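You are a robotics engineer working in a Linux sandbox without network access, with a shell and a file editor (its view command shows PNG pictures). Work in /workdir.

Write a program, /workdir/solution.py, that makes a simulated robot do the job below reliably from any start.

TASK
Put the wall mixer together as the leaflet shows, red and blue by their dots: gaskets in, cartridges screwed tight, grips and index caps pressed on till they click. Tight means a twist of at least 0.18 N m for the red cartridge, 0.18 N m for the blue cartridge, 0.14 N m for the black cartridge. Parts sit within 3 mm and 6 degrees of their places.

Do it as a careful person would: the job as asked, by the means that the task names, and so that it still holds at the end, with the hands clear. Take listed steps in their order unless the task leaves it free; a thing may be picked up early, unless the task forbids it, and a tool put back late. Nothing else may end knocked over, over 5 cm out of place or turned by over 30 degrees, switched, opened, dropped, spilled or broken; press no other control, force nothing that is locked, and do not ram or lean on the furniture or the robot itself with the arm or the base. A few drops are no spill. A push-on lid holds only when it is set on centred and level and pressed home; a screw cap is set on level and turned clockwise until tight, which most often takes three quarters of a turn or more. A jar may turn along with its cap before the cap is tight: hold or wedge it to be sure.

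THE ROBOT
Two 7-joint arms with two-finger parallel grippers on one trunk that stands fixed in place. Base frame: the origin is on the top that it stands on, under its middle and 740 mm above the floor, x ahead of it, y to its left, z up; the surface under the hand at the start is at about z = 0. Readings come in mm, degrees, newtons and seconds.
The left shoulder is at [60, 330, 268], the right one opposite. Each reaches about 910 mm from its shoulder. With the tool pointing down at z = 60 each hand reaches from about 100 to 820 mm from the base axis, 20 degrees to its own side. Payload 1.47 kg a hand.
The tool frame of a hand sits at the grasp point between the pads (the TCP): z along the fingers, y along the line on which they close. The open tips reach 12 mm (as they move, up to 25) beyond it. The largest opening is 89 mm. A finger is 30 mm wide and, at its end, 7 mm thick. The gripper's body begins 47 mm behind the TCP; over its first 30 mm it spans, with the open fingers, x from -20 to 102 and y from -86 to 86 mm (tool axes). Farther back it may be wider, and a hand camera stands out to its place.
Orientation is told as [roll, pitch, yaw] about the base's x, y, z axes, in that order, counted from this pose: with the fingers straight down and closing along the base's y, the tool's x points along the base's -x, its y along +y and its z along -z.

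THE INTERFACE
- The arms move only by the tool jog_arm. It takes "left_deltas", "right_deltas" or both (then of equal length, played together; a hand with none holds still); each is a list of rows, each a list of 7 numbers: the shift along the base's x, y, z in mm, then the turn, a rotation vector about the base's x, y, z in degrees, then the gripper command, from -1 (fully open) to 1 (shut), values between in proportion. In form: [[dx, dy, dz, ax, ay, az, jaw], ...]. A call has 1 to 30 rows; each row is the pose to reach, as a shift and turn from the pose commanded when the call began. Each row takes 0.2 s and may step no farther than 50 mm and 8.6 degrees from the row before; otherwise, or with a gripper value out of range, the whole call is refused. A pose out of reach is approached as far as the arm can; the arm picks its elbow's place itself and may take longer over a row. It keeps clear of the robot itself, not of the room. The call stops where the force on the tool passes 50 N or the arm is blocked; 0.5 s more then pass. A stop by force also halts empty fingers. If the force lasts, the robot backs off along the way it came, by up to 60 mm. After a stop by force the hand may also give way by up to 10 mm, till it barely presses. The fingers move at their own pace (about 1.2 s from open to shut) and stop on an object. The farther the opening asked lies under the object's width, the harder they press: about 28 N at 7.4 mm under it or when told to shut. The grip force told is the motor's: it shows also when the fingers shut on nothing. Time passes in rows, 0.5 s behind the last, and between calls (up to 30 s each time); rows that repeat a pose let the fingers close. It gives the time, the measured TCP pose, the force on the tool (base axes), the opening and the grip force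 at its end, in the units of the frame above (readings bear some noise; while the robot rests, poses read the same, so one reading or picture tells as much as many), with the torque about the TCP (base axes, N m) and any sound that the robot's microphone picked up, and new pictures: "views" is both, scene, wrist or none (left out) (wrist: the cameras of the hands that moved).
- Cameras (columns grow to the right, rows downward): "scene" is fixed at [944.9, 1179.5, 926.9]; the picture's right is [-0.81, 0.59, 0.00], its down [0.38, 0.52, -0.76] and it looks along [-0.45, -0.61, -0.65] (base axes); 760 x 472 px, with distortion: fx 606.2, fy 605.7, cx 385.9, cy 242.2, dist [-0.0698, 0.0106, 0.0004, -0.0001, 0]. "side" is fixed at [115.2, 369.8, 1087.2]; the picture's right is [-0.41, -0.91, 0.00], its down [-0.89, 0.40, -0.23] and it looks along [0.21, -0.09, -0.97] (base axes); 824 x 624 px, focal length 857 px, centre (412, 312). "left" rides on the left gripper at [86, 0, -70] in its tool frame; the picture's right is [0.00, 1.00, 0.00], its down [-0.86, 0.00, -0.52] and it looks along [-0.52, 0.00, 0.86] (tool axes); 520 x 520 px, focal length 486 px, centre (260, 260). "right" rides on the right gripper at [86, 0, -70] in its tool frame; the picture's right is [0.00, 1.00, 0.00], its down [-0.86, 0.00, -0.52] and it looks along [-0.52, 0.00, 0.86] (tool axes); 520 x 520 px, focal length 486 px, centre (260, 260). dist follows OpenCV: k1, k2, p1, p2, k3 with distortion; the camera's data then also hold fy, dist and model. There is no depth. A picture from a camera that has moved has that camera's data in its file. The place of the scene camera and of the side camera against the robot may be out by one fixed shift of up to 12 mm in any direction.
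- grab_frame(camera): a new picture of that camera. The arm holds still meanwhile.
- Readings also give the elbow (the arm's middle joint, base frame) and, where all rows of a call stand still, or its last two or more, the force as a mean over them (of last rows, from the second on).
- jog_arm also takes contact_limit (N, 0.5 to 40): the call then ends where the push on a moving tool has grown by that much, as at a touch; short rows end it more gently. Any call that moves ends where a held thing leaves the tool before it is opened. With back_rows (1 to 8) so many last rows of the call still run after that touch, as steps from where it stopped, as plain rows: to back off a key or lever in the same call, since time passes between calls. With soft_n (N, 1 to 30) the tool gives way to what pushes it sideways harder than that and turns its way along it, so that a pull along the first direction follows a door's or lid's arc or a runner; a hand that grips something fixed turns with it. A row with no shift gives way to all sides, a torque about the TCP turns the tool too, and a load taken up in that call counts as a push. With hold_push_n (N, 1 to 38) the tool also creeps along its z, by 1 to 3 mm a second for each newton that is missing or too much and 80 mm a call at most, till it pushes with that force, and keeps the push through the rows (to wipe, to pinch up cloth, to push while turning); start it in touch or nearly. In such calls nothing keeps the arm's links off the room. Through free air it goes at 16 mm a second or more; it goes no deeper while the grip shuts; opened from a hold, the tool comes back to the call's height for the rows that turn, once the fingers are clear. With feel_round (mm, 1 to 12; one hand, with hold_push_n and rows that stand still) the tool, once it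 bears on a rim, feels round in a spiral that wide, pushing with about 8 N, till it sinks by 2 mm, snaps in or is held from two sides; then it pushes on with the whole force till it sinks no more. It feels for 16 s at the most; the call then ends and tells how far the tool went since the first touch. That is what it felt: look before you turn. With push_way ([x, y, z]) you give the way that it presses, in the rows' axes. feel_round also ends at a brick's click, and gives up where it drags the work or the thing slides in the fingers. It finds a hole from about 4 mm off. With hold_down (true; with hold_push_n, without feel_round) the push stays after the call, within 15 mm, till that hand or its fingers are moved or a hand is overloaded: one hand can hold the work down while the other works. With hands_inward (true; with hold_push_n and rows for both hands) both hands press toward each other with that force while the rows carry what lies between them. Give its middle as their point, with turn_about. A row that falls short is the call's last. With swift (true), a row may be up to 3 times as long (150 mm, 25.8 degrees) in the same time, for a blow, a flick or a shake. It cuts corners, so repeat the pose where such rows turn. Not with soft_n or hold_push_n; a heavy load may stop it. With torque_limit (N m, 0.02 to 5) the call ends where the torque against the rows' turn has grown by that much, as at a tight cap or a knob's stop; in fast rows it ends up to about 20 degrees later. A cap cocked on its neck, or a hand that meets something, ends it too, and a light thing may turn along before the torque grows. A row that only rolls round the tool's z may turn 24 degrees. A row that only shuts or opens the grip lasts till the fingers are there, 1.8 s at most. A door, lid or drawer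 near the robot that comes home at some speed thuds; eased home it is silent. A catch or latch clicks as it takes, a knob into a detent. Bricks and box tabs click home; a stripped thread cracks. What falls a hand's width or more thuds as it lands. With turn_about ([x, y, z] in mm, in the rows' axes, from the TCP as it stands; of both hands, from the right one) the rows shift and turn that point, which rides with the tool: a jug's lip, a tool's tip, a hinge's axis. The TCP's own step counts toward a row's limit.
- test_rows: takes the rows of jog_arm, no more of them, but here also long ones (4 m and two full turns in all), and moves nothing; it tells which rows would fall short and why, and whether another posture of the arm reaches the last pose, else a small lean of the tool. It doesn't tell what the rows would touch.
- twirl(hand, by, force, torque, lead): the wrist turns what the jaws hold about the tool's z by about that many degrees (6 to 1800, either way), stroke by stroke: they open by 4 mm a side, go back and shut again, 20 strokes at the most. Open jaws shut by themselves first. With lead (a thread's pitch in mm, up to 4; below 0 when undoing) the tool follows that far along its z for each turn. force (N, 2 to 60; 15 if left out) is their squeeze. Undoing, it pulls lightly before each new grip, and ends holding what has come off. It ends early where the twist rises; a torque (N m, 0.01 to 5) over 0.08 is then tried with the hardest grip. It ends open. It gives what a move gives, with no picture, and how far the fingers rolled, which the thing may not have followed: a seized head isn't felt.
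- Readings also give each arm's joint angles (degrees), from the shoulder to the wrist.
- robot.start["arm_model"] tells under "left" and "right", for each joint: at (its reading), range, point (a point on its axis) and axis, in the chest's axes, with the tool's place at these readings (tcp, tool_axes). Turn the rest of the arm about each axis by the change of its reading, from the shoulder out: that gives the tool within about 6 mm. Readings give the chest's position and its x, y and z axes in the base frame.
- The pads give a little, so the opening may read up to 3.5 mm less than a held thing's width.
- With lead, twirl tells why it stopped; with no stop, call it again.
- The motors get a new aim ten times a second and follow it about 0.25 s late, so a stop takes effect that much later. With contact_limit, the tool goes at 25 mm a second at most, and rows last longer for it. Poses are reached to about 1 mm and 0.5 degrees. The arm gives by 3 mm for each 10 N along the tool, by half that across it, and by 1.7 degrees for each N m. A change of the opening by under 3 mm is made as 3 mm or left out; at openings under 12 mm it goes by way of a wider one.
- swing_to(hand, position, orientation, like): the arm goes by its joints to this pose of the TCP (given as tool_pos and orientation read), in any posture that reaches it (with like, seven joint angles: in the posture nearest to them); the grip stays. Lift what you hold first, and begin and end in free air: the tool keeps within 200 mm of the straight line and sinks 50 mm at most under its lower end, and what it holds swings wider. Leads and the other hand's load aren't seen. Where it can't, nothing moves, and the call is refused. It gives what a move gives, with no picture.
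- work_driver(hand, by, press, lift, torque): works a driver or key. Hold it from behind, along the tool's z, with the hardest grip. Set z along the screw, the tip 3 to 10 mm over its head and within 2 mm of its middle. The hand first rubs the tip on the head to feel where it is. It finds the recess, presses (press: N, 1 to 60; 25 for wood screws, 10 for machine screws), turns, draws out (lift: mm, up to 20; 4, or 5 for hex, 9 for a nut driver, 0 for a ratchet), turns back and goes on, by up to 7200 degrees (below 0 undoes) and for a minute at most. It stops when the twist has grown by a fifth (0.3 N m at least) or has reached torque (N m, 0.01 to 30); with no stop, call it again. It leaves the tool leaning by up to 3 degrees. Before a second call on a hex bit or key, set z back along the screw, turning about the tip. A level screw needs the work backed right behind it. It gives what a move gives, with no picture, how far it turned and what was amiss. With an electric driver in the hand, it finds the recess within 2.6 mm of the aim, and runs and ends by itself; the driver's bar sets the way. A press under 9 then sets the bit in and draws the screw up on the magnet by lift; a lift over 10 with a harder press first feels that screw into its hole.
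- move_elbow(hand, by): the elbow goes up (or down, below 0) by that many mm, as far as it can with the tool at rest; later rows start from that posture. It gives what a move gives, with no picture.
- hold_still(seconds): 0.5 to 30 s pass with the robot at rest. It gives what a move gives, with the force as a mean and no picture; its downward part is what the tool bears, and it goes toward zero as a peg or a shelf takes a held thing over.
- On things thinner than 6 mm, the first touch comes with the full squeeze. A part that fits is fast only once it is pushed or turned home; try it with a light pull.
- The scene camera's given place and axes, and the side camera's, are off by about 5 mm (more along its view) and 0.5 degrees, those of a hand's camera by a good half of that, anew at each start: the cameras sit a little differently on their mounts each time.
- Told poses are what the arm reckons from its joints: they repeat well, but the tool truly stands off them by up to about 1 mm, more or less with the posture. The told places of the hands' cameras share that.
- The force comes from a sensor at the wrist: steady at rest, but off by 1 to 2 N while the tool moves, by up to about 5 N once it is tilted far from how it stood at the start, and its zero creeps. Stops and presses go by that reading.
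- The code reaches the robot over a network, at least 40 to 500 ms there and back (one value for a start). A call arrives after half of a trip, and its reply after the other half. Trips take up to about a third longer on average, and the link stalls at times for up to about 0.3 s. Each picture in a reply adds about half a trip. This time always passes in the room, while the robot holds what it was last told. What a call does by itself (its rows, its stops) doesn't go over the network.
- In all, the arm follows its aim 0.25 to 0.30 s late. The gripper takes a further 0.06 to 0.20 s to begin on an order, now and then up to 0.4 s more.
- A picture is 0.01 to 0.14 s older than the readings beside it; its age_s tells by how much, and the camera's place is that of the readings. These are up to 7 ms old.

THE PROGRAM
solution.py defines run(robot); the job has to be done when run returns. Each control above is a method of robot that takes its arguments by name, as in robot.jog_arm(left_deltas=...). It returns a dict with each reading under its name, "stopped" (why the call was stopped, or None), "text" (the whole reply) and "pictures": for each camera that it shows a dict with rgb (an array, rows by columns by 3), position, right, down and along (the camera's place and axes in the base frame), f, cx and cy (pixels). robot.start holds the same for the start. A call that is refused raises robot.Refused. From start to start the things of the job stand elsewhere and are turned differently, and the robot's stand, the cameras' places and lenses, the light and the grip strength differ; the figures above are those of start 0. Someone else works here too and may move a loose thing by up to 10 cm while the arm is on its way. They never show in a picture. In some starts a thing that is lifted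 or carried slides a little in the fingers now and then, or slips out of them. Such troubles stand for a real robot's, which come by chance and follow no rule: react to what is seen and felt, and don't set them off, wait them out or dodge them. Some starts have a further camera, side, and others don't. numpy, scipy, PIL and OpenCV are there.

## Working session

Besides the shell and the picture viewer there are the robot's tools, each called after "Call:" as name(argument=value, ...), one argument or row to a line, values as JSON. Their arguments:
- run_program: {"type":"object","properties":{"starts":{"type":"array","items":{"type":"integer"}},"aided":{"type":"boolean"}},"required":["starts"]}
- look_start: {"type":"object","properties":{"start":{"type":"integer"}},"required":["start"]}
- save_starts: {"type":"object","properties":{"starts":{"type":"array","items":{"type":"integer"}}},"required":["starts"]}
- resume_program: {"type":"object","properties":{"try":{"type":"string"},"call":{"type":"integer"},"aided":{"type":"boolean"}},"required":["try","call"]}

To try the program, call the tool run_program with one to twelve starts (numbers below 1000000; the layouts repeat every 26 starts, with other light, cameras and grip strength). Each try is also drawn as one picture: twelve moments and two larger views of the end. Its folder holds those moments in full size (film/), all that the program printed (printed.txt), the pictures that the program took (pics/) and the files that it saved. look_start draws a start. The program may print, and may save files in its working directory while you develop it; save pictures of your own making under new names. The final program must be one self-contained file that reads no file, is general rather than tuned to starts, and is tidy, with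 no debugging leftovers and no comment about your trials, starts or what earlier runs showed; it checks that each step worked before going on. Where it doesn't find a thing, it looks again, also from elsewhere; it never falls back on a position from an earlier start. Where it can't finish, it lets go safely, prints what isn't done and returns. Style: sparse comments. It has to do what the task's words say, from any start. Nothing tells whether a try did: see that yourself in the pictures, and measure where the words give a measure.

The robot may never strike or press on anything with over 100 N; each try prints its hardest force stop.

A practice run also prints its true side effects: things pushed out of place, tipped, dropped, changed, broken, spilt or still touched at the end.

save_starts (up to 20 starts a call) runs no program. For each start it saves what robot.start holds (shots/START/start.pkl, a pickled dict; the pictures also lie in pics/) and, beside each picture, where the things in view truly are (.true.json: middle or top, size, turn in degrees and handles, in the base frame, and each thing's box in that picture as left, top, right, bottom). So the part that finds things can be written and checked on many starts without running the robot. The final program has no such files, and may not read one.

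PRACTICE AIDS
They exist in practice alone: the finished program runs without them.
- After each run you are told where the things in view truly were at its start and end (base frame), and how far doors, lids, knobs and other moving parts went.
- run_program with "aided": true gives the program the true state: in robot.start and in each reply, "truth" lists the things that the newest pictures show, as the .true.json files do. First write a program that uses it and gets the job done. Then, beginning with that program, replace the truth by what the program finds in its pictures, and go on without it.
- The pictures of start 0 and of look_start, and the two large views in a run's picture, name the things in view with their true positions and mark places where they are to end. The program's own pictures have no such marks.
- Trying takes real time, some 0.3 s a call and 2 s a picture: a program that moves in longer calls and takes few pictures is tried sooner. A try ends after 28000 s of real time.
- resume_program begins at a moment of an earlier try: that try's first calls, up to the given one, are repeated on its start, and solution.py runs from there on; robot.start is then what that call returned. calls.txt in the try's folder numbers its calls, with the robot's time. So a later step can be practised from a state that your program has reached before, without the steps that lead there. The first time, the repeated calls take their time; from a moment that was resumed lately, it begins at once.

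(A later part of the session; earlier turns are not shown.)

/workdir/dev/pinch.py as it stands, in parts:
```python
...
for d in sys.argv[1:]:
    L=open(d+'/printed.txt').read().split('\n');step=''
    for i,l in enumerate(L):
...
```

```bash
cd /workdir && dev/show 052_start2636 'STEP cartridge blue 17' 'STEP cartridge black' 220; grep -n "pic.*check_hold.*cartridge" runs/052_start2636/printed.txt; grep -n -B8 -A22 "TOP 3.1 gasket" runs/052_*/printed.txt | cut -c1-220 | sed 's/runs.052_//; s/printed.txt//'
```

```text
STEP cartridge blue 17
#328 874 swing l [255.6,206.2,218.6] [0,0,-60] q [29,-51,2,158,2,72,150]  dq 3 F [0.6,0.6,-0.6] w 43.2 0.0  
#330 880 swing l [259.7,177.1,218.4] [0,0,80] q [38,-46,0,156,0,70,-62]  dq 1 F [0.2,0.9,-0.9] w 43.2 0.0  
#332 883 swing l [278.1,197.5,218.0] [0,0,-160] q [30,-45,1,155,1,69,51]  dq 1 F [0.3,0.3,-0.9] w 43.2 0.1  
EXAMINE blue cartridge [263. 192. 117.] Sighting(score=np.float64(0.5090085157641658),centre=array([263.11670293,192.33171936,117.13334586]),axis=array([1.79997498e-04,4.44130826e-03,9.99990121e-01]))
put examine blue cartridge [263.1 192.3 117.1] [0. 0. 1.] moved 0.1 true blue cartridge off [-0.1 -0.3 -0.1] tilt 0
#334 892 swing l [263.2,192.5,203.5] [0,0,-32] q [-14,-61,39,156,34,80,148]  dq 0 F [1.3,0.6,-0.8] w 43.2 0.1  
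#335 893 j l [263.3,192.5,203.1] [0,0,-32] F [0.9,0.7,-0.8] w 43.2 0.0  
put confirm blue cartridge [263.1 192.4 117.1] [0. 0. 1.] moved 0.1 true blue cartridge off [-0.1 -0.4 -0.1] tilt 0
PLAN left fit pitch,bank [-0. -0.] tilt 0.0 held [ 0.   0.  16.1] spare 14 cost 1 red 0 cpu 1.7
#337 895 j l [262.9,192.5,178.0] [0,0,-32] F [0.4,0.7,-0.7] w 43.2 0.1 c6 
#338 898 j l [263.0,192.2,133.2] [0,0,-32] F [0.6,0.7,-0.4] w 43.2 0.2 c5 
#339 900 j l [262.7,192.3,132.9] [0,0,-32] F [0.5,0.8,-0.5] w 26.0 24.8  
#340 901 j l [263.2,192.9,148.9] [0,0,-32] F [0.3,0.9,-1.4] w 26.0 24.5 c15 
#341 904 j l [263.3,193.1,193.5] [0,0,-32] F [0.6,1.0,-1.5] w 26.0 24.2 c15 
#342 905 j l [262.6,192.8,160.3] [0,0,-30] F [0.8,1.0,-1.3] w 26.0 24.9  
#343 907 j l [263.3,192.3,145.7] [0,0,-30] F [0.8,0.8,-1.3] w 26.0 24.7 c4 
#344 910 j l [263.0,192.1,133.1] [0,0,-30] F [0.6,0.8,-0.4] w 26.0 24.5 c3 ['stopped in row 10 (left hand): the force on the tool changed by as much as was asked']
FOOT 91.3
put let_go blue cartridge [263.1 192.  117.3] [ 0. -0.  1.] moved 0.4 
#345 911 j l [263.0,192.1,133.1] [0,0,-30] F [0.5,0.8,-0.6] w 40.0 0.0  
#346 912 j l [262.6,192.3,137.5] [0,0,-30] F [0.3,0.5,-1.1] w 40.0 0.0 c15 
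#347 913 j l [263.3,191.8,133.4] [0,0,-30] F [0.6,0.7,-0.8] w 40.0 0.2 c5 
#348 985 twirl l [263.5,192.2,128.7] [0,0,-158] q [14,-43,23,168,18,54,42]  F [0.5,1.0,-0.8] w 39.3 0.0 {'by': 1800,'force': 15,'torque': 0.35,'lead': 1.8} ['fingers rolled: 1082.0','strokes: 8','stopped: the twist at th
#349 986 j l [263.5,192.2,128.7] [0,0,-158] F [0.5,0.9,-0.7] w 43.9 0.1  
#350 988 j l [262.6,192.9,182.1] [0,0,-158] F [0.4,1.4,-0.4] w 43.9 0.1  
#351 990 j l [262.7,192.9,181.9] [0,0,-158] F [0.4,1.5,-0.6] w 0.0 20.9  
#352 991 j l [263.0,192.5,177.9] [0,0,-158] F [0.9,0.8,-0.5] w 0.0 21.2  
#353 994 j l [263.4,191.8,162.5] [0,0,-158] F [0.4,1.1,-0.3] w 0.0 21.4 c3 ['stopped in row 13 (left hand): the force on the tool changed by as much as was asked']
TOP 0.8 cartridge
#354 995 j l [262.9,192.4,212.4] [0,0,-158] F [0.7,0.8,-0.8] w 0.0 20.9  
put install blue cartridge [263.2 192.  111.5] [0. 0. 1.] moved 5.8 
STEP sleeve red 0
#355 998 swing l [194.2,106.9,102.8] [0,0,-165] q [57,-31,2,168,2,43,73]  dq 2 F [0.7,0.6,-0.8] w 0.0 20.9  
#356 1000 j l [194.1,107.0,102.4] [0,0,-165] F [0.7,0.7,-1.0] w 54.9 0.1  
put confirm sleeve [194.2 106.8  15.5] [0. 0. 1.] moved 0.1 true chrome sleeve off [-0.2  0.2  0.5] tilt 0
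PLAN left fit pitch,bank [0. 0.] tilt 0.0 held [ 0.   0.  17.3] spare 14 cost -23 red 0 cpu 0.8
#358 1002 j l [194.4,106.8,78.2] [0,0,-165] F [0.8,0.9,-0.7] w 54.9 0.0 c6 
#359 1005 j l [194.4,106.9,32.8] [0,0,-165] F [0.4,0.9,-0.6] w 54.9 0.1 c5 
#360 1006 j l [194.4,106.9,32.8] [0,0,-165] F [0.2,0.9,-0.5] w 40.4 27.8  
#361 1008 j l [194.5,106.4,40.8] [0,0,-165] F [0.4,1.0,-1.0] w 40.4 27.9 c15 
#362 1011 j l [193.6,107.0,92.7] [0,0,-165] F [0.5,1.0,-1.3] w 40.4 27.9 c15 
#363 1016 j l [374.2,303.0,191.1] [0,0,-150] F [0.4,1.2,-0.9] w 40.4 27.7  
#364 1018 j l [373.8,302.6,175.8] [0,0,-150] F [0.3,0.7,-0.8] w 40.4 27.3 c4 
#365 1024 j l [373.6,302.3,121.1] [0,0,-150] F [0.4,1.2,0.0] w 40.4 27.9 c3 ['stopped in row 30 (left hand): the force on the tool changed by as much as was asked']
FOOT 88.3
put let_go sleeve [373.4 302.2 103.8] [ 0. -0.  1.] moved 279.5 
#366 1026 j l [373.6,302.3,121.1] [0,0,-150] F [0.6,1.0,-0.6] w 54.3 0.0  
#367 1027 j l [373.7,302.3,125.4] [0,0,-150] F [0.4,0.9,-0.7] w 54.3 0.1 c15 
#368 1029 j l [373.8,302.5,163.3] [0,0,-150] F [0.5,0.9,-0.6] w 54.3 0.1  
#369 1030 j l [373.8,302.6,163.3] [0,0,-150] F [0.5,0.9,-0.7] w 27.6 0.1  
#370 1031 j l [374.0,302.5,159.6] [0,0,-150] F [0.4,1.0,-0.6] w 27.6 0.0  
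#371 1034 j l [373.3,302.3,144.3] [0,0,-150] F [0.3,1.2,-0.3] w 27.6 0.2 c3 ['stopped in row 12 (left hand): the force on the tool changed by as much as was asked']
TOP 0.6 sleeve
#372 1036 j l [373.8,302.6,194.4] [0,0,-150] F [0.4,0.7,-0.4] w 27.6 0.1  
put install sleeve [373.5 302.3 103.5] [0. 0. 1.] moved 0.3 
STEP sleeve black 0
#373 1039 swing l [111.1,-33.5,106.8] [0,0,135] q [78,-8,4,148,1,40,36]  dq 4 F [0.6,0.7,-0.5] w 27.6 0.1  
#374 1041 j l [110.3,-33.5,106.7] [0,0,135] F [0.3,0.8,-0.5] w 54.3 0.2  
put confirm sleeve [102.1 -25.7  15.5] [0. 0. 1.] moved 0.5 true chrome sleeve off [-0.1  0.7  0.5] tilt 0
PLAN left fit pitch,bank [0. 0.] tilt 0.0 held [-11.    0.   21.3] spare 14 cost 8 red 0 cpu 0.6
#376 1044 j l [110.3,-33.1,81.6] [0,0,135] F [0.7,1.3,-0.9] w 54.3 0.0 c6 
#377 1047 j l [110.0,-33.1,37.1] [0,0,135] F [0.9,0.6,-1.2] w 54.3 0.0 c5 
#378 1048 j l [110.0,-33.1,37.3] [0,0,135] F [1.0,0.5,-0.9] w 40.8 27.6  
#379 1049 j l [110.0,-33.2,44.7] [0,0,135] F [0.3,0.8,-1.5] w 40.8 1.9 c15 
#380 1052 j l [109.8,-33.3,97.4] [0,0,135] F [0.5,0.8,-1.1] w 40.8 27.9 c15 
#381 1056 j l [224.4,114.8,107.7] [0,0,166] F [0.4,0.3,-0.7] w 26.4 0.0  ['stopped in row 14 (left hand): the held thing left the tool']
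sleeve,black seat: the part slipped out of the fingers; trying again
STEP sleeve black 1
put let_go sleeve [213.9 117.3  85.9] [-0.  0.  1.] moved 194.7 
#382 1057 j l [224.3,114.8,107.5] [0,0,166] F [0.4,0.6,-1.1] w 40.4 0.1  
put recover sleeve [213.9 117.3  15.9] [0. 0. 1.] moved 70.0 
#383 1060 j l [224.3,115.5,147.9] [0,0,166] F [0.3,0.5,-1.3] w 40.4 0.0 c15 
STEP sleeve black 2
#384 1064 swing l [202.7,127.5,116.7] [0,0,-40] q [104,-56,-53,166,-47,65,-129]  dq 2 F [0.7,0.8,-0.9] w 40.4 0.1  
#386 1067 swing l [210.9,102.1,116.9] [0,0,80] q [56,-30,1,164,0,46,-43]  dq 1 F [0.5,0.8,-0.5] w 40.4 0.1  
#388 1071 swing l [228.2,122.5,116.4] [0,0,-160] q [52,-32,-1,166,0,46,72]  dq 1 F [0.3,0.8,-0.7] w 40.4 0.1  
EXAMINE sleeve [214. 117.  16.] Sighting(score=np.float64(0.08569715844557972),centre=array([194.45171477,102.05164489, 20.02846752]),axis=array([0.89799881,0.01273524,0.43981354]))
#390 1076 swing l [252.9,116.5,285.0] [0,15,-180] q [56,-47,1,148,-12,70,60]  dq 3 F [0.7,1.1,-1.4] w 40.4 0.0  
#392 1084 swing l [169.4,105.1,115.7] [0,0,-40] q [65,-36,-1,169,-1,48,-156]  dq 1 F [1.0,0.5,-1.1] w 40.4 0.1  
#394 1088 swing l [177.7,79.2,116.0] [0,0,80] q [64,-29,1,164,1,45,-36]  dq 1 F [0.6,1.0,-0.8] w 40.4 0.1  
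#396 1092 swing l [195.8,99.4,115.8] [0,0,-160] q [58,-32,2,166,2,46,78]  dq 2 F [0.8,1.0,-0.7] w 40.4 0.0  
EXAMINE sleeve [181.  94.  16.] Sighting(score=np.float64(0.6880614621298654),centre=array([181.0805255 , 94.76756179, 15.75350228]),axis=array([-0.00250275,-0.00268365, 0.99999327]))
put examine sleeve [181.   94.8  15.5] [0. 0. 1.] moved 39.9 true chrome sleeve off [-0.   0.2  0.5] tilt 0
#398 1098 swing l [180.5,94.5,102.3] [0,0,-165] q [60,-30,3,167,2,43,76]  dq 3 F [0.9,0.8,-0.6] w 40.4 0.0  
#399 1099 j l [180.8,94.6,102.7] [0,0,-165] F [0.5,0.8,-0.9] w 54.3 0.0  
put confirm sleeve [180.9  94.6  15.5] [0. 0. 1.] moved 0.2 true chrome sleeve off [0.1 0.4 0.5] tilt 0
PLAN left fit pitch,bank [0. 0.] tilt 0.0 held [ 0.   0.  17.3] spare 14 cost -23 red 0 cpu 0.9
#401 1101 j l [180.8,94.9,77.5] [0,0,-165] F [0.5,0.9,-1.5] w 54.3 0.0 c6 
#402 1104 j l [181.3,94.9,32.8] [0,0,-165] F [0.6,0.5,-1.1] w 54.3 0.1 c5 
#403 1106 j l [181.3,95.1,32.8] [0,0,-165] F [0.3,0.7,-0.7] w 40.8 28.4  
#404 1107 j l [180.9,95.1,40.7] [0,0,-165] F [0.5,0.8,-1.0] w 40.8 27.5 c15 
#405 1110 j l [180.7,95.2,93.3] [0,0,-165] F [0.7,0.6,-1.0] w 40.8 28.2 c15 
#406 1115 j l [319.0,248.4,190.7] [0,0,-150] F [0.7,1.0,-1.3] w 40.8 28.3  
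#407 1116 j l [318.9,247.1,175.4] [0,0,-150] F [0.7,0.5,-1.2] w 40.8 27.7 c4 
#408 1123 j l [319.2,247.3,120.9] [0,0,-150] F [0.2,0.9,-0.6] w 40.4 28.0 c3 ['stopped in row 30 (left hand): the force on the tool changed by as much as was asked']
FOOT 88.1
put let_go sleeve [318.7 247.  103.6] [0. 0. 1.] moved 223.6 
#409 1125 j l [319.2,247.3,120.9] [0,0,-150] F [0.3,0.5,-1.0] w 54.3 0.0  
#410 1126 j l [318.9,247.4,124.8] [0,0,-150] F [0.5,1.2,-0.6] w 54.3 0.0 c15 
#411 1127 j l [318.2,247.7,163.9] [0,0,-150] F [0.5,1.2,-0.9] w 54.3 0.1  
#412 1129 j l [318.3,247.7,163.8] [0,0,-150] F [0.5,1.1,-0.9] w 27.6 0.0  
#413 1130 j l [318.5,247.5,159.4] [0,0,-150] F [0.5,1.0,-1.0] w 27.6 0.0  
#414 1133 j l [318.4,247.4,144.4] [0,0,-150] F [0.5,0.9,-0.9] w 27.6 0.4 c3 ['stopped in row 12 (left hand): the force on the tool changed by as much as was asked']
TOP 0.7 sleeve
#415 1134 j l [318.1,246.7,194.6] [0,0,-150] F [0.4,1.1,-1.1] w 27.6 0.1  
put install sleeve [318.4 247.2 103.5] [0. 0. 1.] moved 0.4 
STEP sleeve blue 0
#416 1138 swing l [495.0,291.3,238.6] [-24,-50,-2] q [30,-29,-25,155,77,12,97]  dq 1 F [0.0,1.0,-1.6] w 27.6 0.0  
#417 1140 swing l [238.1,387.9,102.6] [0,0,135] q [25,-17,-35,154,165,-40,138]  dq 1 F [0.4,1.3,-1.2] w 27.6 0.0  
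#418 1142 j l [238.2,388.0,102.6] [0,0,135] F [0.4,1.3,-1.2] w 54.3 0.0  
put confirm sleeve [239.1 388.4  15.5] [0. 0. 1.] moved 1.2 true chrome sleeve off [-1.1 -0.4  0.5] tilt 0
PLAN left fit pitch,bank [0. 0.] tilt 0.0 held [ 0.   0.  17.3] spare 14 cost -23 red 0 cpu 0.9
#420 1144 j l [238.6,388.0,77.6] [0,0,135] F [0.5,0.7,-1.0] w 54.3 0.0 c6 
#421 1147 j l [239.1,388.4,32.7] [0,0,135] F [0.2,1.2,-0.9] w 54.3 0.1 c5 
#422 1149 j l [239.0,388.3,32.7] [0,0,135] F [0.2,1.2,-0.6] w 40.8 28.0  
#423 1150 j l [239.1,388.1,40.9] [0,0,135] F [0.3,0.8,-1.3] w 40.8 28.0 c15 
#424 1153 j l [239.2,388.7,92.8] [0,0,135] F [0.1,0.8,-1.1] w 40.8 27.9 c15 
#425 1157 j l [263.0,191.6,190.9] [0,0,60] F [0.3,0.8,-1.6] w 40.8 28.1  
#426 1159 j l [263.5,192.0,175.7] [0,0,60] F [0.5,0.7,-1.3] w 40.8 28.1 c4 
#427 1166 j l [263.2,191.6,120.9] [0,0,60] F [0.2,0.6,-0.6] w 40.8 28.1 c3 ['stopped in row 30 (left hand): the force on the tool changed by as much as was asked']
FOOT 88.2
put let_go sleeve [263.3 191.7 103.7] [-0.   -0.01  1.  ] moved 217.0 
#428 1167 j l [263.2,191.6,120.8] [0,0,60] F [0.4,0.7,-1.0] w 54.9 0.2  
#429 1168 j l [263.6,191.7,125.0] [0,0,60] F [0.4,0.8,-0.9] w 54.9 0.0 c15 
#430 1170 j l [262.9,192.1,164.0] [0,0,60] F [0.0,1.2,-1.0] w 54.9 0.1  
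#431 1171 j l [262.9,192.0,164.0] [0,0,60] F [0.1,1.2,-1.1] w 27.6 0.0  
#432 1172 j l [263.2,192.7,159.6] [0,0,60] F [0.6,1.2,-1.1] w 27.6 0.3  
#433 1175 j l [262.8,192.3,144.1] [0,0,60] F [0.2,0.6,-0.4] w 27.6 0.0 c3 ['stopped in row 13 (left hand): the force on the tool changed by as much as was asked']
TOP 0.4 sleeve
#434 1177 j l [262.6,192.1,194.4] [0,0,60] F [0.1,0.8,-1.4] w 27.6 0.0  
put install sleeve [263.2 192.  103.5] [0. 0. 1.] moved 0.4 
STEP grip red 0
#435 1180 swing l [425.1,-86.1,314.9] [44,-40,-115] q [76,-9,-19,132,83,-1,55]  dq 2 F [-0.6,0.9,-2.3] w 27.6 0.0  
#436 1182 swing l [191.4,-86.5,189.5] [0,0,105] q [77,-4,-4,128,0,56,-2]  dq 5 F [0.0,1.0,-0.6] w 27.6 0.1  
#437 1183 swing l [191.6,-86.7,99.7] [0,0,105] q [76,5,-4,134,0,41,-3]  dq 4 F [0.3,1.3,-0.9] w 27.6 0.1  
#438 1185 j l [191.6,-86.7,99.7] [0,0,105] F [0.5,0.9,-1.1] w 58.8 0.1  
put confirm grip [191.3 -86.1  15. ] [0. 0. 1.] moved 0.8 true red banded grip off [-0.3  0.1  0. ] tilt 0
PLAN left fit pitch,bank [0. 0.] tilt 0.0 held [ 0.   0.  14.3] spare 14 cost -22 red 15 cpu 0.5
#440 1187 j l [191.7,-86.4,74.2] [0,0,105] F [0.3,1.1,-1.4] w 58.8 0.1 c6 
#441 1190 j l [191.4,-85.8,29.2] [0,0,105] F [0.2,1.1,-1.0] w 58.8 0.2 c5 
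#442 1192 j l [191.4,-85.8,29.3] [0,0,105] F [0.3,1.2,-0.7] w 44.9 28.3  
#443 1193 j l [191.3,-86.3,37.2] [0,0,105] F [0.1,1.0,-1.2] w 44.9 27.9 c15 
#444 1196 j l [190.8,-86.1,89.0] [0,0,105] F [0.3,1.1,-1.5] w 44.9 28.0 c15 
#445 1203 j l [356.8,267.0,186.1] [0,0,146] F [-0.2,0.4,-1.5] w 44.9 27.8  
#446 1204 j l [372.7,302.6,186.9] [0,0,150] F [0.3,0.5,-1.6] w 44.9 27.7  
#447 1206 j l [373.2,302.6,172.2] [0,0,150] F [-0.3,0.7,-1.6] w 44.9 28.5 c4 
#448 1208 j l [373.1,302.6,165.0] [0,0,150] F [0.0,1.3,-1.6] w 44.9 28.7 c3 ['stopped in row 7 (left hand): the force on the tool changed by as much as was asked']
FOOT 135.7
#449 1225 j l [373.0,303.0,157.1] [0,0,150] F [0.0,0.8,0.2] w 44.9 27.9 {'hold_push_n': 16,'feel_round': 3} ['the left tool went since the first touch: [-0.2,0.0,0.0]','stopped in row 4 (left hand): it sank and bears aga
FOOT 127.8
put let_go grip [373.2 303.  142.8] [ 0.01 -0.01  1.  ] moved 448.1 
#450 1226 j l [373.1,303.0,157.1] [0,0,150] F [0.4,0.9,-0.8] w 58.8 0.0  
#451 1227 j l [373.0,302.8,161.1] [0,0,150] F [0.6,0.7,-0.9] w 58.8 0.0 c15 
#452 1229 j l [373.0,302.9,200.6] [0,0,150] F [0.3,0.5,-0.9] w 58.8 0.0  
#453 1230 j l [373.1,302.9,200.4] [0,0,150] F [0.3,0.4,-1.0] w 0.0 16.9  
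#454 1231 j l [374.2,303.2,196.3] [0,0,150] F [0.3,1.1,-1.1] w 0.0 17.2  
#455 1234 j l [373.6,302.7,182.3] [0,0,150] F [0.6,0.7,-0.3] w 0.0 16.8 c3 ['stopped in row 11 (left hand): the force on the tool changed by as much as was asked']
#456 1237 j l [373.1,303.0,180.9] [0,0,150] F [-2.3,-0.8,37.1] w 0.0 22.1 {'hold_push_n': 38,'soft_n': 3} ['heard: snap']
TOP 0.2 grip
#457 1239 j l [363.2,305.0,208.7] [0,-1,150] F [0.3,0.6,-1.0] w 0.0 17.0  
put install grip [373.5 302.3 141.5] [0. 0. 1.] moved 1.5 
STEP diverter grip black 0
#458 1242 swing l [266.1,-28.0,101.8] [0,0,75] q [60,1,0,139,0,40,-45]  dq 0 F [0.5,0.6,-1.2] w 0.0 17.3  
#459 1244 j l [266.2,-27.9,101.7] [0,0,75] F [0.4,0.9,-1.4] w 47.6 0.1  
put confirm black diverter grip [265.6 -27.2  14. ] [0. 0. 1.] moved 0.8 true black diverter grip off [-0.6 -0.8  0. ] tilt 0
PLAN left fit pitch,bank [0. 0.] tilt 0.0 held [ 0.   0.  17.4] spare 14 cost -23 red 0 cpu 0.7
#461 1247 j l [265.5,-27.3,76.4] [0,0,75] F [0.5,0.5,-0.9] w 47.6 0.0 c6 
#462 1250 j l [266.0,-27.0,30.8] [0,0,75] F [0.6,0.8,-1.1] w 47.6 0.1 c5 
#463 1251 j l [266.2,-27.2,31.1] [0,0,75] F [0.7,0.7,-0.9] w 34.1 27.9  
#464 1252 j l [266.2,-26.9,39.0] [0,0,75] F [0.5,0.7,-1.0] w 34.1 27.9 c15 
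#465 1255 j l [265.9,-27.0,91.3] [0,0,75] F [0.4,0.7,-1.7] w 34.1 27.5 c15 
#466 1261 j l [318.3,247.0,188.2] [0,0,90] F [0.7,0.9,-1.8] w 34.1 27.7  
#467 1263 j l [318.5,247.0,172.9] [0,0,90] F [0.4,0.7,-1.6] w 34.1 27.9 c4 
#468 1265 j l [318.3,247.6,166.4] [0,0,90] F [0.6,1.2,-1.0] w 34.1 27.7 c3 ['stopped in row 7 (left hand): the force on the tool changed by as much as was asked']
FOOT 135.3
#469 1268 j l [318.5,248.4,157.9] [0,0,90] F [-0.1,0.6,0.2] w 34.1 27.6 {'hold_push_n': 16,'feel_round': 3} ['the left tool went since the first touch: [-0.2,0.4,-8.3]','stopped in row 4 (left hand): it sank and bears ag
FOOT 126.8
put let_go black diverter grip [318.5 248.2 140.8] [-0.    0.01  1.  ] moved 307.7 
#470 1269 j l [318.6,248.4,157.8] [0,0,90] F [0.3,0.4,-1.1] w 48.0 0.1  
#471 1270 j l [318.6,248.4,161.7] [0,0,90] F [0.5,0.9,-1.1] w 48.0 0.0 c15 
#472 1272 j l [318.8,248.6,198.0] [0,0,90] F [0.3,0.8,-1.1] w 48.0 0.0  
#473 1273 j l [318.7,248.7,197.7] [0,0,90] F [0.4,0.8,-1.2] w 0.0 18.7  
#474 1274 j l [318.6,247.8,193.3] [0,0,90] F [0.6,0.7,-1.1] w 0.0 18.7  
#475 1277 j l [318.8,246.9,179.6] [0,0,90] F [0.2,0.3,-0.7] w 0.0 19.3 c3 ['stopped in row 11 (left hand): the force on the tool changed by as much as was asked']
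#476 1280 j l [318.4,246.9,177.8] [-1,0,90] F [-0.6,-0.1,36.8] w 0.0 21.8 {'hold_push_n': 38,'soft_n': 3} ['heard: snap']
TOP 0.1 diverter grip
#477 1282 j l [309.4,249.9,206.4] [1,0,90] F [0.7,0.9,-0.9] w 0.0 19.1  
put install black diverter grip [318.4 247.2 139.5] [0. 0. 1.] moved 1.6 
STEP grip blue 0
#478 1286 swing l [111.6,625.7,460.0] [0,0,-100] q [6,-51,-38,101,-33,119,43]  dq 32 F [0.7,0.8,-1.2] w 0.0 18.6  
#479 1289 swing r [372.2,340.1,185.8] [0,15,-140] q [69,50,-4,55,-4,62,28]  dq 1 F [0.2,-0.1,-0.4] w 88.8 0.0  
#481 1292 swing r [361.5,342.3,186.9] [0,15,-60] q [59,58,8,38,6,76,-58]  dq 3 F [-0.4,0.1,0.1] w 88.8 0.0  
#483 1293 swing r [235.3,321.1,226.6] [0,0,-40] q [74,47,2,49,-2,84,-64]  dq 2 F [-0.4,0.6,-0.5] w 88.8 0.0  
#485 1296 swing r [215.8,213.6,124.5] [0,0,-40] q [71,24,4,103,-2,53,-65]  dq 4 F [-0.4,0.4,-0.3] w 88.8 0.0  
#487 1298 swing r [193.1,169.5,114.8] [0,-15,40] q [79,11,-1,127,-17,31,-129]  dq 4 F [-0.1,-0.1,-0.3] w 88.8 0.0  
#489 1302 swing r [336.1,115.0,703.9] [30,49,-91] q [58,-10,2,75,-8,60,-14]  dq 3 F [-0.4,0.7,-0.5] w 88.8 0.0  
#490 1305 swing r [361.5,214.1,227.2] [0,0,140] q [61,31,0,74,0,75,101]  dq 1 F [-0.1,0.1,-0.3] w 88.8 0.0  
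#492 1309 swing r [312.3,125.7,378.3] [0,0,-143] q [57,10,5,80,0,90,24]  dq 5 F [-0.4,0.0,0.0] w 88.8 0.1  
#493 1312 swing r [193.6,169.3,114.8] [0,-15,40] q [77,11,0,127,-18,31,-129]  dq 5 F [-0.3,0.1,-0.4] w 88.8 0.0  
#494 1315 swing r [130.5,142.6,99.3] [0,0,-45] q [82,12,-1,125,0,43,-54]  dq 1 F [0.2,-0.2,-0.1] w 88.8 0.0  
#495 1316 j r [130.6,142.6,99.3] [0,0,-45] F [0.1,-0.1,-0.2] w 58.8 0.0  
put confirm grip [130.7 142.5  15. ] [0. 0. 1.] moved 0.6 true blue banded grip off [-0.7  0.5  0. ] tilt 0
PLAN right fit pitch,bank [0. 0.] tilt 0.0 held [ 0.   0.  14.3] spare 14 cost 48 red -15 cpu 3.1
#497 1319 j r [130.3,143.1,74.2] [0,0,-45] F [0.0,-0.1,-0.6] w 58.8 0.0 c6 
#498 1322 j r [130.5,142.8,28.8] [0,0,-45] F [0.1,0.2,-0.2] w 58.8 0.1 c5 
#499 1324 j r [130.5,142.8,29.0] [0,0,-45] F [-0.1,0.1,0.1] w 44.5 27.5  
#500 1325 j r [130.3,142.3,36.9] [0,0,-45] F [-0.2,0.1,-0.7] w 44.5 28.1 c15 
#501 1328 j r [130.7,142.8,89.7] [0,0,-45] F [-0.1,0.0,-0.7] w 44.5 27.2 c15 
#502 1331 j r [263.5,191.8,186.8] [0,0,-75] F [-0.1,0.3,-0.7] w 44.5 27.7  
#503 1333 j r [262.8,192.0,172.0] [0,0,-75] F [-0.4,-0.3,-0.7] w 44.5 28.0 c4 
#504 1336 j r [263.0,192.6,156.8] [0,0,-75] F [0.0,-0.6,0.6] w 44.5 27.9 c3 ['stopped in row 13 (right hand): the force on the tool changed by as much as was asked']
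FOOT 127.8
#505 1343 j r [263.5,191.8,156.8] [0,1,-75] F [-0.7,-0.8,0.6] w 44.5 28.5 {'hold_push_n': 16,'feel_round': 3} ['the right tool went since the first touch: [0.1,-0.8,0.1]','stopped in row 4 (right hand): it sank and bears
FOOT 127.8
put let_go grip [263.7 191.7 142.8] [ 0.   -0.02  1.  ] moved 190.8 
#506 1344 j r [263.5,191.8,156.8] [0,1,-75] F [-0.1,0.0,-0.1] w 58.4 0.1  
#507 1345 j r [263.3,191.7,160.1] [0,1,-75] F [-0.3,0.0,-0.5] w 58.4 0.1 c15 
#508 1347 j r [263.8,191.8,201.6] [0,1,-75] F [0.1,-0.1,-0.2] w 58.4 0.0  
#509 1349 j r [263.9,191.8,201.3] [0,1,-75] F [-0.2,0.0,-0.3] w 0.0 21.7  
#510 1350 j r [262.6,191.9,196.6] [0,1,-75] F [0.2,-0.2,-0.3] w 0.0 21.6  
#511 1353 j r [263.1,192.2,182.0] [0,1,-75] F [-0.3,-0.1,0.5] w 0.0 21.4 c3 ['stopped in row 12 (right hand): the force on the tool changed by as much as was asked']
#512 1356 j r [263.1,192.1,180.5] [1,1,-75] F [-1.0,-3.1,37.0] w 0.0 22.1 {'hold_push_n': 38,'soft_n': 3} ['heard: snap']
TOP -0.2 grip
#513 1357 j r [260.0,183.7,202.0] [0,0,-75] F [-0.3,0.0,-0.2] w 0.0 21.7  
put install grip [263.2 192.  141.5] [0. 0. 1.] moved 1.4 
STEP cap red 0
#514 1360 swing r [247.6,-262.6,559.7] [0,0,-160] q [67,-36,-18,86,-13,128,24]  dq 4 F [-0.4,0.1,-0.1] w 0.0 21.7  
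#515 1362 swing l [470.9,732.9,96.1] [0,0,-165] q [-44,28,-1,101,0,51,-29]  dq 1 F [1.2,0.2,-1.5] w 0.0 19.2  
#516 1364 j l [470.8,732.7,97.0] [0,0,-165] F [0.8,0.9,-1.2] w 34.8 0.2  
put confirm red cap [470.8 732.9   5.2] [0. 0. 1.] moved 0.2 true red index cap off [ 1.2  0.1 -0.2] tilt 0
PLAN left fit pitch,bank [0. 0.] tilt 0.0 held [ 0.   0.  21.7] spare 14 cost -14 red 0 cpu 0.5
#518 1366 j l [470.7,732.8,71.4] [0,0,-165] F [0.5,0.8,-1.0] w 34.8 0.1 c6 
#519 1369 j l [470.7,733.2,26.8] [0,0,-165] F [0.2,0.8,-1.0] w 34.8 0.0 c5 
#520 1371 j l [470.6,733.1,26.7] [0,0,-165] F [0.2,0.8,-0.9] w 20.8 27.8  
#521 1372 j l [470.9,733.0,34.6] [0,0,-165] F [0.8,1.0,-1.0] w 20.8 27.9 c15 
#522 1375 j l [470.8,733.0,87.0] [0,0,-165] F [0.1,1.2,-1.0] w 20.8 28.2 c15 
#523 1382 j l [386.4,360.9,167.2] [0,0,105] F [0.6,0.7,-1.2] w 20.8 28.1  
#524 1384 j l [373.1,302.2,204.3] [0,0,90] F [0.7,0.9,-1.5] w 20.8 27.6  
#525 1386 j l [373.8,302.5,188.5] [0,0,90] F [0.4,0.8,-0.8] w 20.8 27.9 c4 
#526 1388 j l [373.8,302.6,181.3] [0,0,90] F [0.2,1.5,-0.6] w 20.8 27.7 c3 ['stopped in row 7 (left hand): the force on the tool changed by as much as was asked']
FOOT 154.6
#527 1396 j l [372.9,302.8,177.0] [-1,-1,90] F [0.6,1.2,0.0] w 20.8 27.8 {'hold_push_n': 16,'feel_round': 3} ['the left tool went since the first touch: [-1.0,-0.1,-1.2]','heard: snap','stopped in row 4 (left hand): it s
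FOOT 150.3
put let_go red cap [373.3 303.1 155.6] [-0.02 -0.02  1.  ] moved 465.6 
#528 1397 j l [372.8,302.8,176.9] [-1,-1,90] F [0.5,0.9,-0.9] w 34.8 0.1  
#529 1398 j l [372.3,302.8,180.9] [-1,-1,90] F [0.4,0.8,-1.1] w 34.8 0.0 c15 
#530 1399 j l [372.6,303.2,204.7] [-1,-1,90] F [0.6,0.8,-1.6] w 34.8 0.0  
#531 1401 j l [372.8,303.1,205.0] [-1,-1,90] F [0.8,0.7,-1.4] w 0.0 22.4  
#532 1402 j l [373.7,301.7,200.9] [-1,-1,90] F [0.5,0.8,-1.2] w 0.0 22.8  
#533 1405 j l [374.4,302.1,185.8] [-1,-1,90] F [0.2,1.4,-0.2] w 0.0 23.3 c3 ['stopped in row 12 (left hand): the force on the tool changed by as much as was asked']
#534 1408 j l [374.3,302.2,185.1] [-2,-1,90] F [-2.3,1.4,38.1] w 0.0 22.1 {'hold_push_n': 38,'soft_n': 3} 
TOP 0.4 cap
#535 1409 j l [365.9,302.7,211.8] [-1,-1,90] F [0.7,0.8,-1.3] w 0.0 22.8  
put install red cap [373.5 302.3 155.2] [0. 0. 1.] moved 0.8 
STEP cap blue 0
#536 1412 swing l [551.7,630.3,96.7] [0,0,150] q [-32,29,1,101,-1,51,-61]  dq 1 F [0.3,0.9,-1.3] w 0.0 22.6  
#537 1414 j l [551.9,630.5,96.8] [0,0,150] F [0.6,0.6,-1.0] w 34.8 0.1  
put confirm blue cap [551.9 630.5   5.2] [0. 0. 1.] moved 0.3 true blue index cap off [ 1.1 -0.5 -0.2] tilt 0
PLAN left fit pitch,bank [0. 0.] tilt 0.0 held [ 0.   0.  21.7] spare 14 cost -14 red 0 cpu 0.4
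#539 1416 j l [551.9,630.2,71.7] [0,0,150] F [0.3,1.1,-0.6] w 34.8 0.1 c6 
#540 1419 j l [551.8,630.2,26.9] [0,0,150] F [0.4,0.7,-0.9] w 34.8 0.0 c5 
#541 1420 j l [551.7,630.2,26.9] [0,0,150] F [0.4,0.7,-0.7] w 20.4 27.8  
#542 1422 j l [552.0,630.3,34.8] [0,0,150] F [0.0,1.1,-1.2] w 20.4 28.4 c15 
#543 1425 j l [552.1,630.2,87.0] [0,0,150] F [0.7,0.8,-0.7] w 20.4 28.0 c15 
#544 1432 j l [350.3,324.7,201.0] [0,0,56] F [0.3,0.8,-1.0] w 20.4 27.8  
#545 1434 j l [263.2,192.4,203.9] [0,0,15] F [0.5,1.2,-1.0] w 20.4 27.5  
#546 1436 j l [263.3,192.4,189.0] [0,0,15] F [0.7,0.9,-0.8] w 20.4 27.6 c4 
#547 1438 j l [263.9,191.9,183.5] [0,0,15] F [0.5,0.8,-1.0] w 20.4 27.8 c3 ['stopped in row 6 (left hand): the force on the tool changed by as much as was asked']
FOOT 156.6
#548 1445 j l [263.0,191.9,181.0] [0,-2,15] F [0.1,1.1,0.4] w 20.4 28.0 {'hold_push_n': 16,'feel_round': 3} ['the left tool went since the first touch: [-0.7,0.0,0.3]','stopped in row 4 (left hand): it sank and bears aga
FOOT 154.1
#549 1450 j l [263.1,193.1,181.0] [-1,-1,14] F [0.2,0.1,0.6] w 20.4 27.7 {'hold_push_n': 16,'feel_round': 6} ['the left tool went since the first touch: [0.0,1.2,0.1]','stopped in row 4 (left hand): it sank and bears aga
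FOOT 154.1
#550 1451 j l [263.7,192.1,203.7] [0,0,15] F [0.6,0.8,-1.2] w 20.4 27.8 c15 
#552 1453 j l [263.0,191.8,191.1] [0,0,15] F [0.6,1.2,-1.1] w 20.4 27.9 c4 
#553 1456 j l [263.1,192.1,183.7] [0,0,15] F [0.8,1.5,-0.5] w 20.4 28.4 c3 ['stopped in row 7 (left hand): the force on the tool changed by as much as was asked']
FOOT 153.8
#554 1461 j l [264.2,193.0,180.8] [-2,0,15] F [-0.7,1.0,1.1] w 20.4 27.9 {'hold_push_n': 16,'feel_round': 3} ['the left tool went since the first touch: [0.4,1.2,0.2]','stopped in row 4 (left hand): it sank and bears aga
FOOT 150.9
put let_go blue cap [264.5 192.4 156.1] [0.01 0.03 1.  ] moved 545.3 
#555 1462 j l [264.2,193.0,180.7] [-2,0,15] F [0.3,0.7,-0.9] w 34.8 0.2  
#556 1463 j l [263.6,193.2,184.4] [-2,0,15] F [0.2,0.8,-0.9] w 34.8 0.2 c15 
#557 1464 j l [264.0,193.4,205.1] [-2,0,15] F [0.3,0.9,-1.1] w 34.8 0.1  
#558 1466 j l [264.1,193.4,205.2] [-2,0,15] F [0.5,0.9,-1.0] w 0.0 22.8  
#559 1467 j l [263.2,192.5,200.7] [-2,0,15] F [0.1,0.9,-0.9] w 0.0 22.2  
#560 1470 j l [263.8,191.9,186.8] [-2,0,15] F [0.1,1.0,0.1] w 0.0 22.7 c3 ['stopped in row 12 (left hand): the force on the tool changed by as much as was asked']
#561 1473 j l [263.5,191.6,185.1] [-2,0,15] F [-0.9,4.6,38.4] w 0.0 21.5 {'hold_push_n': 38,'soft_n': 3} ['heard: snap']
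TOP 0.4 cap
#562 1474 j l [257.1,195.8,213.1] [-1,1,15] F [0.2,0.8,-1.0] w 0.0 22.9  
put install blue cap [263.2 192.  155.2] [0. 0. 1.] moved 1.6 
#563 1479 swing l [111.9,625.4,459.6] [0,0,-100] q [4,-50,-38,101,-32,118,42]  dq 2 F [0.4,0.9,-1.0] w 0.0 22.3  

SUMMARY t=1479 cpu=116 [cartridge blue 2 #231] the blue cartridge does not go onto its seat | [cartridge blue 4 #237] unconfirmed blue cartridge | [cartridge blue 5 #251] the blue cartridge is caught on something | [cart
307:   pic 45 check_hold true blue cartridge off [ 5.7 -0.2 12.1] tilt 4
start2604/-79-   #60 117 swing l [383.3, 357.1, 161.3] [0, 45, 80] q [-32, -2, 3, 136, 34, 80, -145]  dq 4 F [-0.7, -0.6, -0.4] w 45.6 0.1  
start2604/-80-   pic 20 centre_gasket fibre gasket [ -0.3   1.4 100. ] t7;
start2604/-81-   SEATED 0.75 [0.5 0.9 0. ]
start2604/-82-   #62 121 swing l [373.5, 303.0, 141.4] [0, 0, 60] q [5, -23, 0, 155, 0, 49, -115]  dq 0 F [-0.2, 0.0, 0.1] w 45.6 0.1  
start2604/-83-   #63 122 jog_a l [373.1, 303.1, 144.6] [0, 0, 60] F [-0.1, 0.1, -0.1] w 45.6 0.0  
start2604/-84-   #64 124 jog_a l [373.2, 303.1, 144.4] [0, 0, 60] F [-0.1, 0.3, -0.2] w 0.0 22.5  
start2604/-85-   #65 125 jog_a l [373.4, 302.8, 140.3] [0, 0, 60] F [0.2, -0.2, 0.3] w 0.0 22.8  
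start2604/-86-   #66 130 jog_a l [373.0, 303.2, 127.3] [0, 0, 60] F [0.0, 0.0, 0.8] w 0.0 22.4 {'contact_limit': 3} ['stopped in row 21 (left hand): the force on the tool changed by as much as was ask
start2604/:87:   TOP 3.1 gasket
start2604/-88-   #67 131 jog_a l [373.3, 303.1, 177.0] [0, 0, 60] F [-0.2, 0.1, -0.1] w 0.0 22.9  
start2604/-89-   #68 133 jog_a l [373.4, 303.1, 177.1] [0, 0, 60] F [0.0, 0.2, -0.1] w 45.6 0.1  
start2604/-90-   #69 135 jog_a l [373.9, 303.8, 135.6] [0, 0, 60] F [-0.1, -0.1, 0.1] w 45.6 0.1  
start2604/-91-   #70 137 jog_a l [374.0, 303.9, 121.0] [0, 0, 60] F [0.0, -0.1, -0.1] w 45.6 0.0 {'contact_limit': 3} 
start2604/-92-   #71 139 jog_a l [374.0, 303.9, 121.0] [0, 0, 60] F [0.1, -0.2, 0.1] w 31.6 0.2  
start2604/-93-   #72 140 jog_a l [373.9, 303.9, 121.0] [0, 0, 60] F [-0.1, -0.2, -0.1] w 36.9 0.0  
start2604/-94-   #73 141 jog_a l [373.9, 303.9, 121.0] [0, 0, 60] F [0.1, 0.1, 0.0] w 31.6 0.1  
start2604/-95-   #74 143 jog_a l [373.9, 303.9, 121.0] [0, 0, 60] F [-0.1, -0.1, 0.1] w 36.9 0.1  
start2604/-96-   #75 144 jog_a l [373.9, 303.9, 120.9] [0, 0, 60] F [-0.1, 0.0, -0.1] w 31.6 0.0  
start2604/-97-   #76 145 jog_a l [373.9, 303.9, 120.9] [0, 0, 60] F [0.0, -0.1, -0.1] w 36.9 0.0  
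start2604/-98-   #77 147 jog_a l [373.9, 303.9, 120.9] [0, 0, 60] F [0.1, -0.2, 0.0] w 31.6 2.0  
start2604/-99-   #78 148 jog_a l [373.9, 303.9, 120.8] [0, 0, 60] F [0.1, 0.0, -0.1] w 36.4 0.0  
start2604/-100-   #79 150 jog_a l [373.9, 303.9, 120.8] [0, 0, 60] F [0.1, -0.1, -0.1] w 31.6 0.5  
start2604/-101-   #80 152 jog_a l [373.7, 304.1, 128.2] [0, 0, 60] F [0.1, -0.1, -0.3] w 31.6 0.0 {'contact_limit': 3} 
start2604/-102-   #81 153 jog_a l [373.6, 302.9, 127.8] [0, 0, 60] F [0.2, 0.1, -0.4] w 31.6 0.1 {'contact_limit': 3} 
start2604/-103-   #82 155 jog_a l [373.3, 302.8, 123.9] [0, 0, 60] F [-0.3, 0.4, 0.3] w 31.6 0.3 {'contact_limit': 3} ['stopped in row 6 (left hand): the force on the tool changed by as much as was as
start2604/-104-   #83 157 jog_a l [373.3, 302.8, 123.8] [0, 0, 60] F [-0.1, 0.3, -0.3] w 45.6 0.1  
start2604/-105-   #84 161 jog_a l [373.4, 302.8, 194.3] [0, 0, 60] F [-0.1, 0.2, 0.0] w 45.6 0.1 {'contact_limit': 15} 
start2604/-106-   pic 21 centre_gasket fibre gasket [-0.3  0.4 98. ] t0;
start2604/-107-   #86 163 swing l [401.3, 350.7, 161.2] [0, 45, 60] q [-26, 8, 5, 123, 25, 87, -152]  dq 0 F [-1.0, -0.8, -1.1] w 45.6 0.0  
start2604/-108-   pic 22 centre_gasket fibre gasket [-0.3  0.4 98. ] t0;
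start2604/-109-   SEATED 0.80 [-0.5  0.1  0. ]
```

```bash
cd /workdir && cat src/h_table.py
```

```text
ROUND = np.array([[-330, -130], [-330, 110], [-110, 170], [110, 170], [310, 110], [310, -130], [100, -150], [-100, -150]])
SEARCH = sorted(grid(np.arange(-625, 626, 250), [-330, -110, 110, 380]), key=norm)
SPOTS = grid(np.arange(-450, 451, 30), np.arange(-300, 241, 30), [0])


class Table:
    """What is known of the things on the table."""

    def __init__(self, rig, parts):
        self.rig, self.eyes, self.parts = rig, Eyes(rig), parts
        self.hands, self.mixer_for, self.bare = HANDS, {}, 0
        self.mixer = self.block = None

    def explore(self):
        """Finds the mixer and the leaflet from high above, then calibrates the camera and finds the parts."""
        rig = self.rig
        scene = picture_of(rig, "scene", rig.now["pictures"]["scene"]).without()
        rim, middle = scene.table_points(), scene.on_level(scene.middle, 0)
        rig.fence_in(rim)
        for hand in HANDS:
            rig.jog(hand, at_height(rig.aim[hand][0], 420))
        rig.space.floor = 280
        self.share_out(middle, [middle + 350 * Z])
        for point in middle + np.vstack([30 * X, -170 * ring(6), 340 * ring(8)]):
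            picture = self.eyes.look(self.hands[:1], point, 520, 31)
            self.mixer = picture and find_mixer(picture.without())
            if self.mixer:
                break
        else:
            raise Failed("the mixer is nowhere to be seen")
        rig.fence_in(rim, self.mixer)
        rig.space.solids["mixer"] = self.mixer.solids()
        self.share_out(self.mixer.p, self.mixer.at(grid([-450, -225, 0, 225, 450], [-200, 100], [350])))
        pictures = []
        for scale in (1, 0.6, 1.3):
            pictures += self.sweep(scale * ROUND)
            leaflet = find_leaflet(self.cleared(pictures), self.mixer)
            if leaflet:
                break
        else:
            raise Failed("the leaflet's stand is not found, so the arms cannot keep clear of it")
        rig.fence_in(np.vstack([rim] + [picture.table_points() for picture in self.cleared(pictures)]), self.mixer)
        rig.space.solids["leaflet"], rig.space.floor = leaflet_solids(leaflet), 70
        self.calibrate(self.hands[0])
        self.take_stock([picture.remount(self.eyes.mount[self.hands[0]]) for picture in pictures])
        known = np.array([self.mixer.p] + [part.centre for part in self.parts if part.centre is not None])
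        spots = np.vstack([picture.spots(BLACK, 70, 24, 0.25) for picture in self.cleared(pictures)])
        rig.space.solids["clutter"] = [cylinder(at_height(p, 0), Z, 65, 50, 8) for p in spots if norm(known - p).min() > 130]
        rig.space.floor = 0
        for part in self.parts:
            if part.centre is None:
                with contextlib.suppress(Lost):
                    self.seek(part)

    def share_out(self, work, busy):
        """Makes the arm nearer to the work the main one and finds both a place to rest."""
        rig = self.rig
        self.hands = sorted(HANDS, key=lambda hand: norm(rig.arms[hand].shoulder - work))
        rig.rest.clear()
        for hand in reversed(self.hands):
            rig.choose_rest(hand, np.vstack([busy, rig.arms[opposite(hand)].shoulder + 200 * Z]))

    def sweep(self, spots):
        pictures = [self.eyes.look(self.hands[:1], self.mixer.at([x, y, 0]), 520, 31) for x, y in spots]
        return [picture for picture in pictures if picture]

    def calibrate(self, hand):
        """Finds how this hand's camera sits, and where the mixer stands as this arm reckons."""
        if hand in self.mixer_for:
            return
        pictures = []
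        for offset in (0, 45):
            for x, distance, yaw in ((-95, 210, 0), (-95, 210, 90), (0, 330, 90), (95, 210, 90), (95, 210, 180), (0, 330, 270)):
                picture = self.eyes.look([hand], self.mixer.at([x, -20, PLATE_TOP]), distance + 2 * offset, 0,
                                         self.mixer.yaw + yaw + offset, ["mixer"])
                pictures += [picture] if picture else []
            mount, mixer, marks = calibrate(pictures, self.mixer, 1 if self.mixer_for else 50)
            if marks >= 8:
                break
        if not self.mixer_for:
            if marks < 8:
                raise Failed("too few of the plate's marks show to calibrate the camera")
            self.mixer, self.rig.space.solids["mixer"] = mixer, mixer.solids()
        self.eyes.mount[hand], self.mixer_for[hand] = mount, mixer

    def cleared(self, pictures, showing=None):
        """The pictures without the known things, save those to be left showing: else the block and the loose parts."""
        showing = showing or ["block", "clutter"] + [part for part in self.parts if not part.fitted]
        return [picture.without(self.rig.space.but(showing)) for picture in pictures]

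    def singled_out(self, picture, part, also=(), point=None):
        """The picture without the things that may hide the part or be mistaken for it, save those right under the point."""
        under = [p for p in self.parts if p.fitted and point is not None and norm((p.centre - point)[:2]) < 25]
        solids = self.rig.space.but([part, *under, "mixer", "block", "leaflet", "clutter", "feet"])
        body = self.mixer.solids()[1:] if point is None or point[2] < 70 else []
        dots = [cylinder(dot, Z, 10, 0, 0) for dot in self.mixer.at(DOTS) if part.form == "cap"]
        return picture.without([*solids, *body, *dots, *also], cluttered=True)

    def place_block(self, pictures):
        block = find_block(self.cleared(pictures))
        if block and (not self.block or norm(block.p - self.block.p) > 25):
            self.block, self.rig.space.solids["block"] = block, block_solids(block)

    def take_stock(self, pictures):
        self.place_block(pictures)
        pictures, seen = self.cleared(pictures), []
        around = self.mixer.at(SPOTS)[:, None] + np.vstack([20 * ring(4), 55 * ring(10)])
        self.bare = np.max([picture.read(picture.table(), around) for picture in pictures], 0).mean(1) > 0.9
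        kinds = {part.name: part for part in self.parts}
        claims = [(sighting, name) for name, part in kinds.items() for sighting in part.sightings(pictures, self.block)]
        for sighting, name in sorted(claims, key=lambda claim: -claim[0].score):
            part = next((p for p in self.parts if p.name == name and p not in seen), None)
            if part and sighting.score > 0.2 and all(norm(sighting.centre - p.centre) > p.radius + 8 for p in seen):
                self.put(part, sighting.centre, sighting.axis)
                self.read_band(part, pictures)
                seen.append(part)

    def read_band(self, part, pictures):
        """Notes which of the two banded grips is the red one."""
        redness = sum(part.band_redness(picture) for picture in pictures)
        for grip in (p for p in self.parts if p.form == part.form == "grip" and abs(redness) > 2):
            grip.redness = redness if grip is part else -redness

    def put(self, part, centre, axis=Z, trust=SEEN):
        part.centre, part.axis, part.trust = centre, axis, trust
        self.rig.space.solids[part] = part.solids()

    def level(self, point):
        """Height of what a part rests on at this point."""
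        if self.block and self.block.covers(point, [90, 54]):
            return 21.0 if (point - self.block.p) @ self.block.R[:, 1] > 4 else 6.0
        return PLATE_TOP * self.mixer.covers(point, [139, 62.5])

    def strays(self, picture, part):
        """Places where something unknown looks like this part in any pose, the likeliest first."""
        rim = [box(self.mixer.at([139 * x, 62.5 * y, 7.5]), self.mixer.R, [278 * y * y, 125 * x * x, 15], 0) for x, y, _ in ring(4)]
        (bare,), view = self.cleared([picture], [part]), self.singled_out(picture, part, rim if part.form == "sleeve" else ())
        tries = [(spot, TUMBLED, 14, 0) for surface in (None, part.surface) for spot in part.spots(bare, surface)[:5]]
        tiles = [*self.mixer.at(grid([-120, -60, 0, 60, 120], [-38, 38], [0]))]
        tiles += [*self.block.at(grid([-60, 0, 60], [-28, 28], [0]))] if self.block else []
        tries += [(at_height(tile, self.level(tile) + 10), RESTING, 32, self.level(tile)) for tile in tiles
                  if np.abs(view.project(tile) - view.middle).max() < 270]
        found = sorted((part.match(view, *attempt) for attempt in tries), key=lambda s: -s.score)
        return [s.centre for s in found if s.score > 0.24][:4]

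    def confirm(self, part, picture):
        """Tells whether a close picture shows the part in its place, and refines that place if the view is steep enough."""
        level, reach = part.centre[2] - part.depth_below(part.axis), 3 if part.trust == EXAMINED else 8
        for view, least in ((*self.cleared([picture], [part, "block"]), 0.5), (self.singled_out(picture, part, (), part.centre), 0.2)):
            first = part.match(view, part.centre, [part.axis], reach, level)
            fitted = part.fit_resting([view], first, level)
            if first.score * fitted.score > least and norm(fitted.centre - part.centre) < 1.5 * reach:
                if unit(picture.p - part.centre)[2] > 0.57:
                    self.put(part, fitted.centre, fitted.axis, part.trust)
                self.read_band(part, [view])
                return True
        return False

    def examine(self, part, point):
        """Looks closely from several sides, and tells whether the part is at this point."""
        def views(point, yaws, tilt):
            hands = sorted(self.hands, key=lambda hand: norm(self.rig.arms[hand].shoulder - point) > 750)
            self.calibrate(hands[0])
            pictures = [self.eyes.look(hands[:1], point, 200, tilt, yaw, [part, "block"]) for yaw in yaws]
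            return [view for view in (self.singled_out(p, part, (), point) for p in pictures if p) if part.shows(view, point)]

        pictures = views(point, self.mixer.yaw + np.array([90, 210, 330]), 0)
        sighting = pictures and part.make_out(pictures, point)
        print("   EXAMINE", part.name, point.round(), sighting)
        if not pictures or sighting.score < 0.22:
            return False
        if part.form in BORES and abs(sighting.axis[2]) < 0.8:
            pictures += views(sighting.centre, heading(sighting.axis) + np.array([0, 180]), -15)
        sighting = sighting._replace(axis=part.right_end_up(pictures, sighting.centre, sighting.axis))
        self.put(part, *part.settle(pictures, sighting, self.level(sighting.centre))[1:], EXAMINED)
        self.read_band(part, pictures)
        return True

    def seek(self, part):
        """Finds out how a part lies: looks where it is thought to be, then round that place, then all over the table."""
        near, tried = part.centre, []
        if near is not None and self.examine(part, near):
            return
        self.rig.space.solids.pop(part, None)
        looks = [(at_height(near, 10), 380, 15, yaw) for yaw in (None, 0, 120, 240)] if near is not None else []
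        looks += [(self.mixer.at([x, 0, 0]), 330, 0, self.mixer.yaw + yaw) for x in (-90, 90) for yaw in (90, 270)]
        looks += [(self.mixer.at([x, y, 0]), 460, 20, self.mixer.yaw + 90) for x, y in SEARCH]
        for point, distance, tilt, yaw in looks:
            picture = self.eyes.look(self.hands, point, distance, tilt, yaw, ["mixer", "block"])
            if picture and self.level(point) not in (0, PLATE_TOP):
                self.place_block([picture])
            for spot in self.strays(picture, part) if picture else ():
                if all(norm(spot - other) > 15 for other in tried):
                    tried.append(spot)
                    if self.examine(part, spot):
                        return
        raise Lost(f"the {part.name} is nowhere to be seen")

    def free_spots(self, part, hand, fitter):
        """Bare places on the table where the hand can leave a part for the fitter to take from above, the handiest first."""
        space, spots = self.rig.space, self.mixer.at(SPOTS)
        stretch = [np.abs(norm((spots - self.rig.arms[h].shoulder)[:, :2]) - 440) for h in (hand, fitter)]
        room = np.minimum(space.gaps(spots + 90 * Z, 0, [part]), space.distance(spots + 5 * Z, [part]))
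        cost = (norm(spots - self.mixer.p) + norm(spots - part.centre)) / 30 + sum(stretch) / 20 - np.minimum(room, 100) / 2
        chosen = []
        for i in np.argsort(cost + 100 * (stretch[1] > 200)):
            if room[i] > 45 and self.bare[i] and stretch[0][i] < 260 and all(norm(spots[i] - p) > 80 for p in chosen):
                chosen.append(spots[i])
        return np.array(chosen[:8]).reshape(-1, 3)
```

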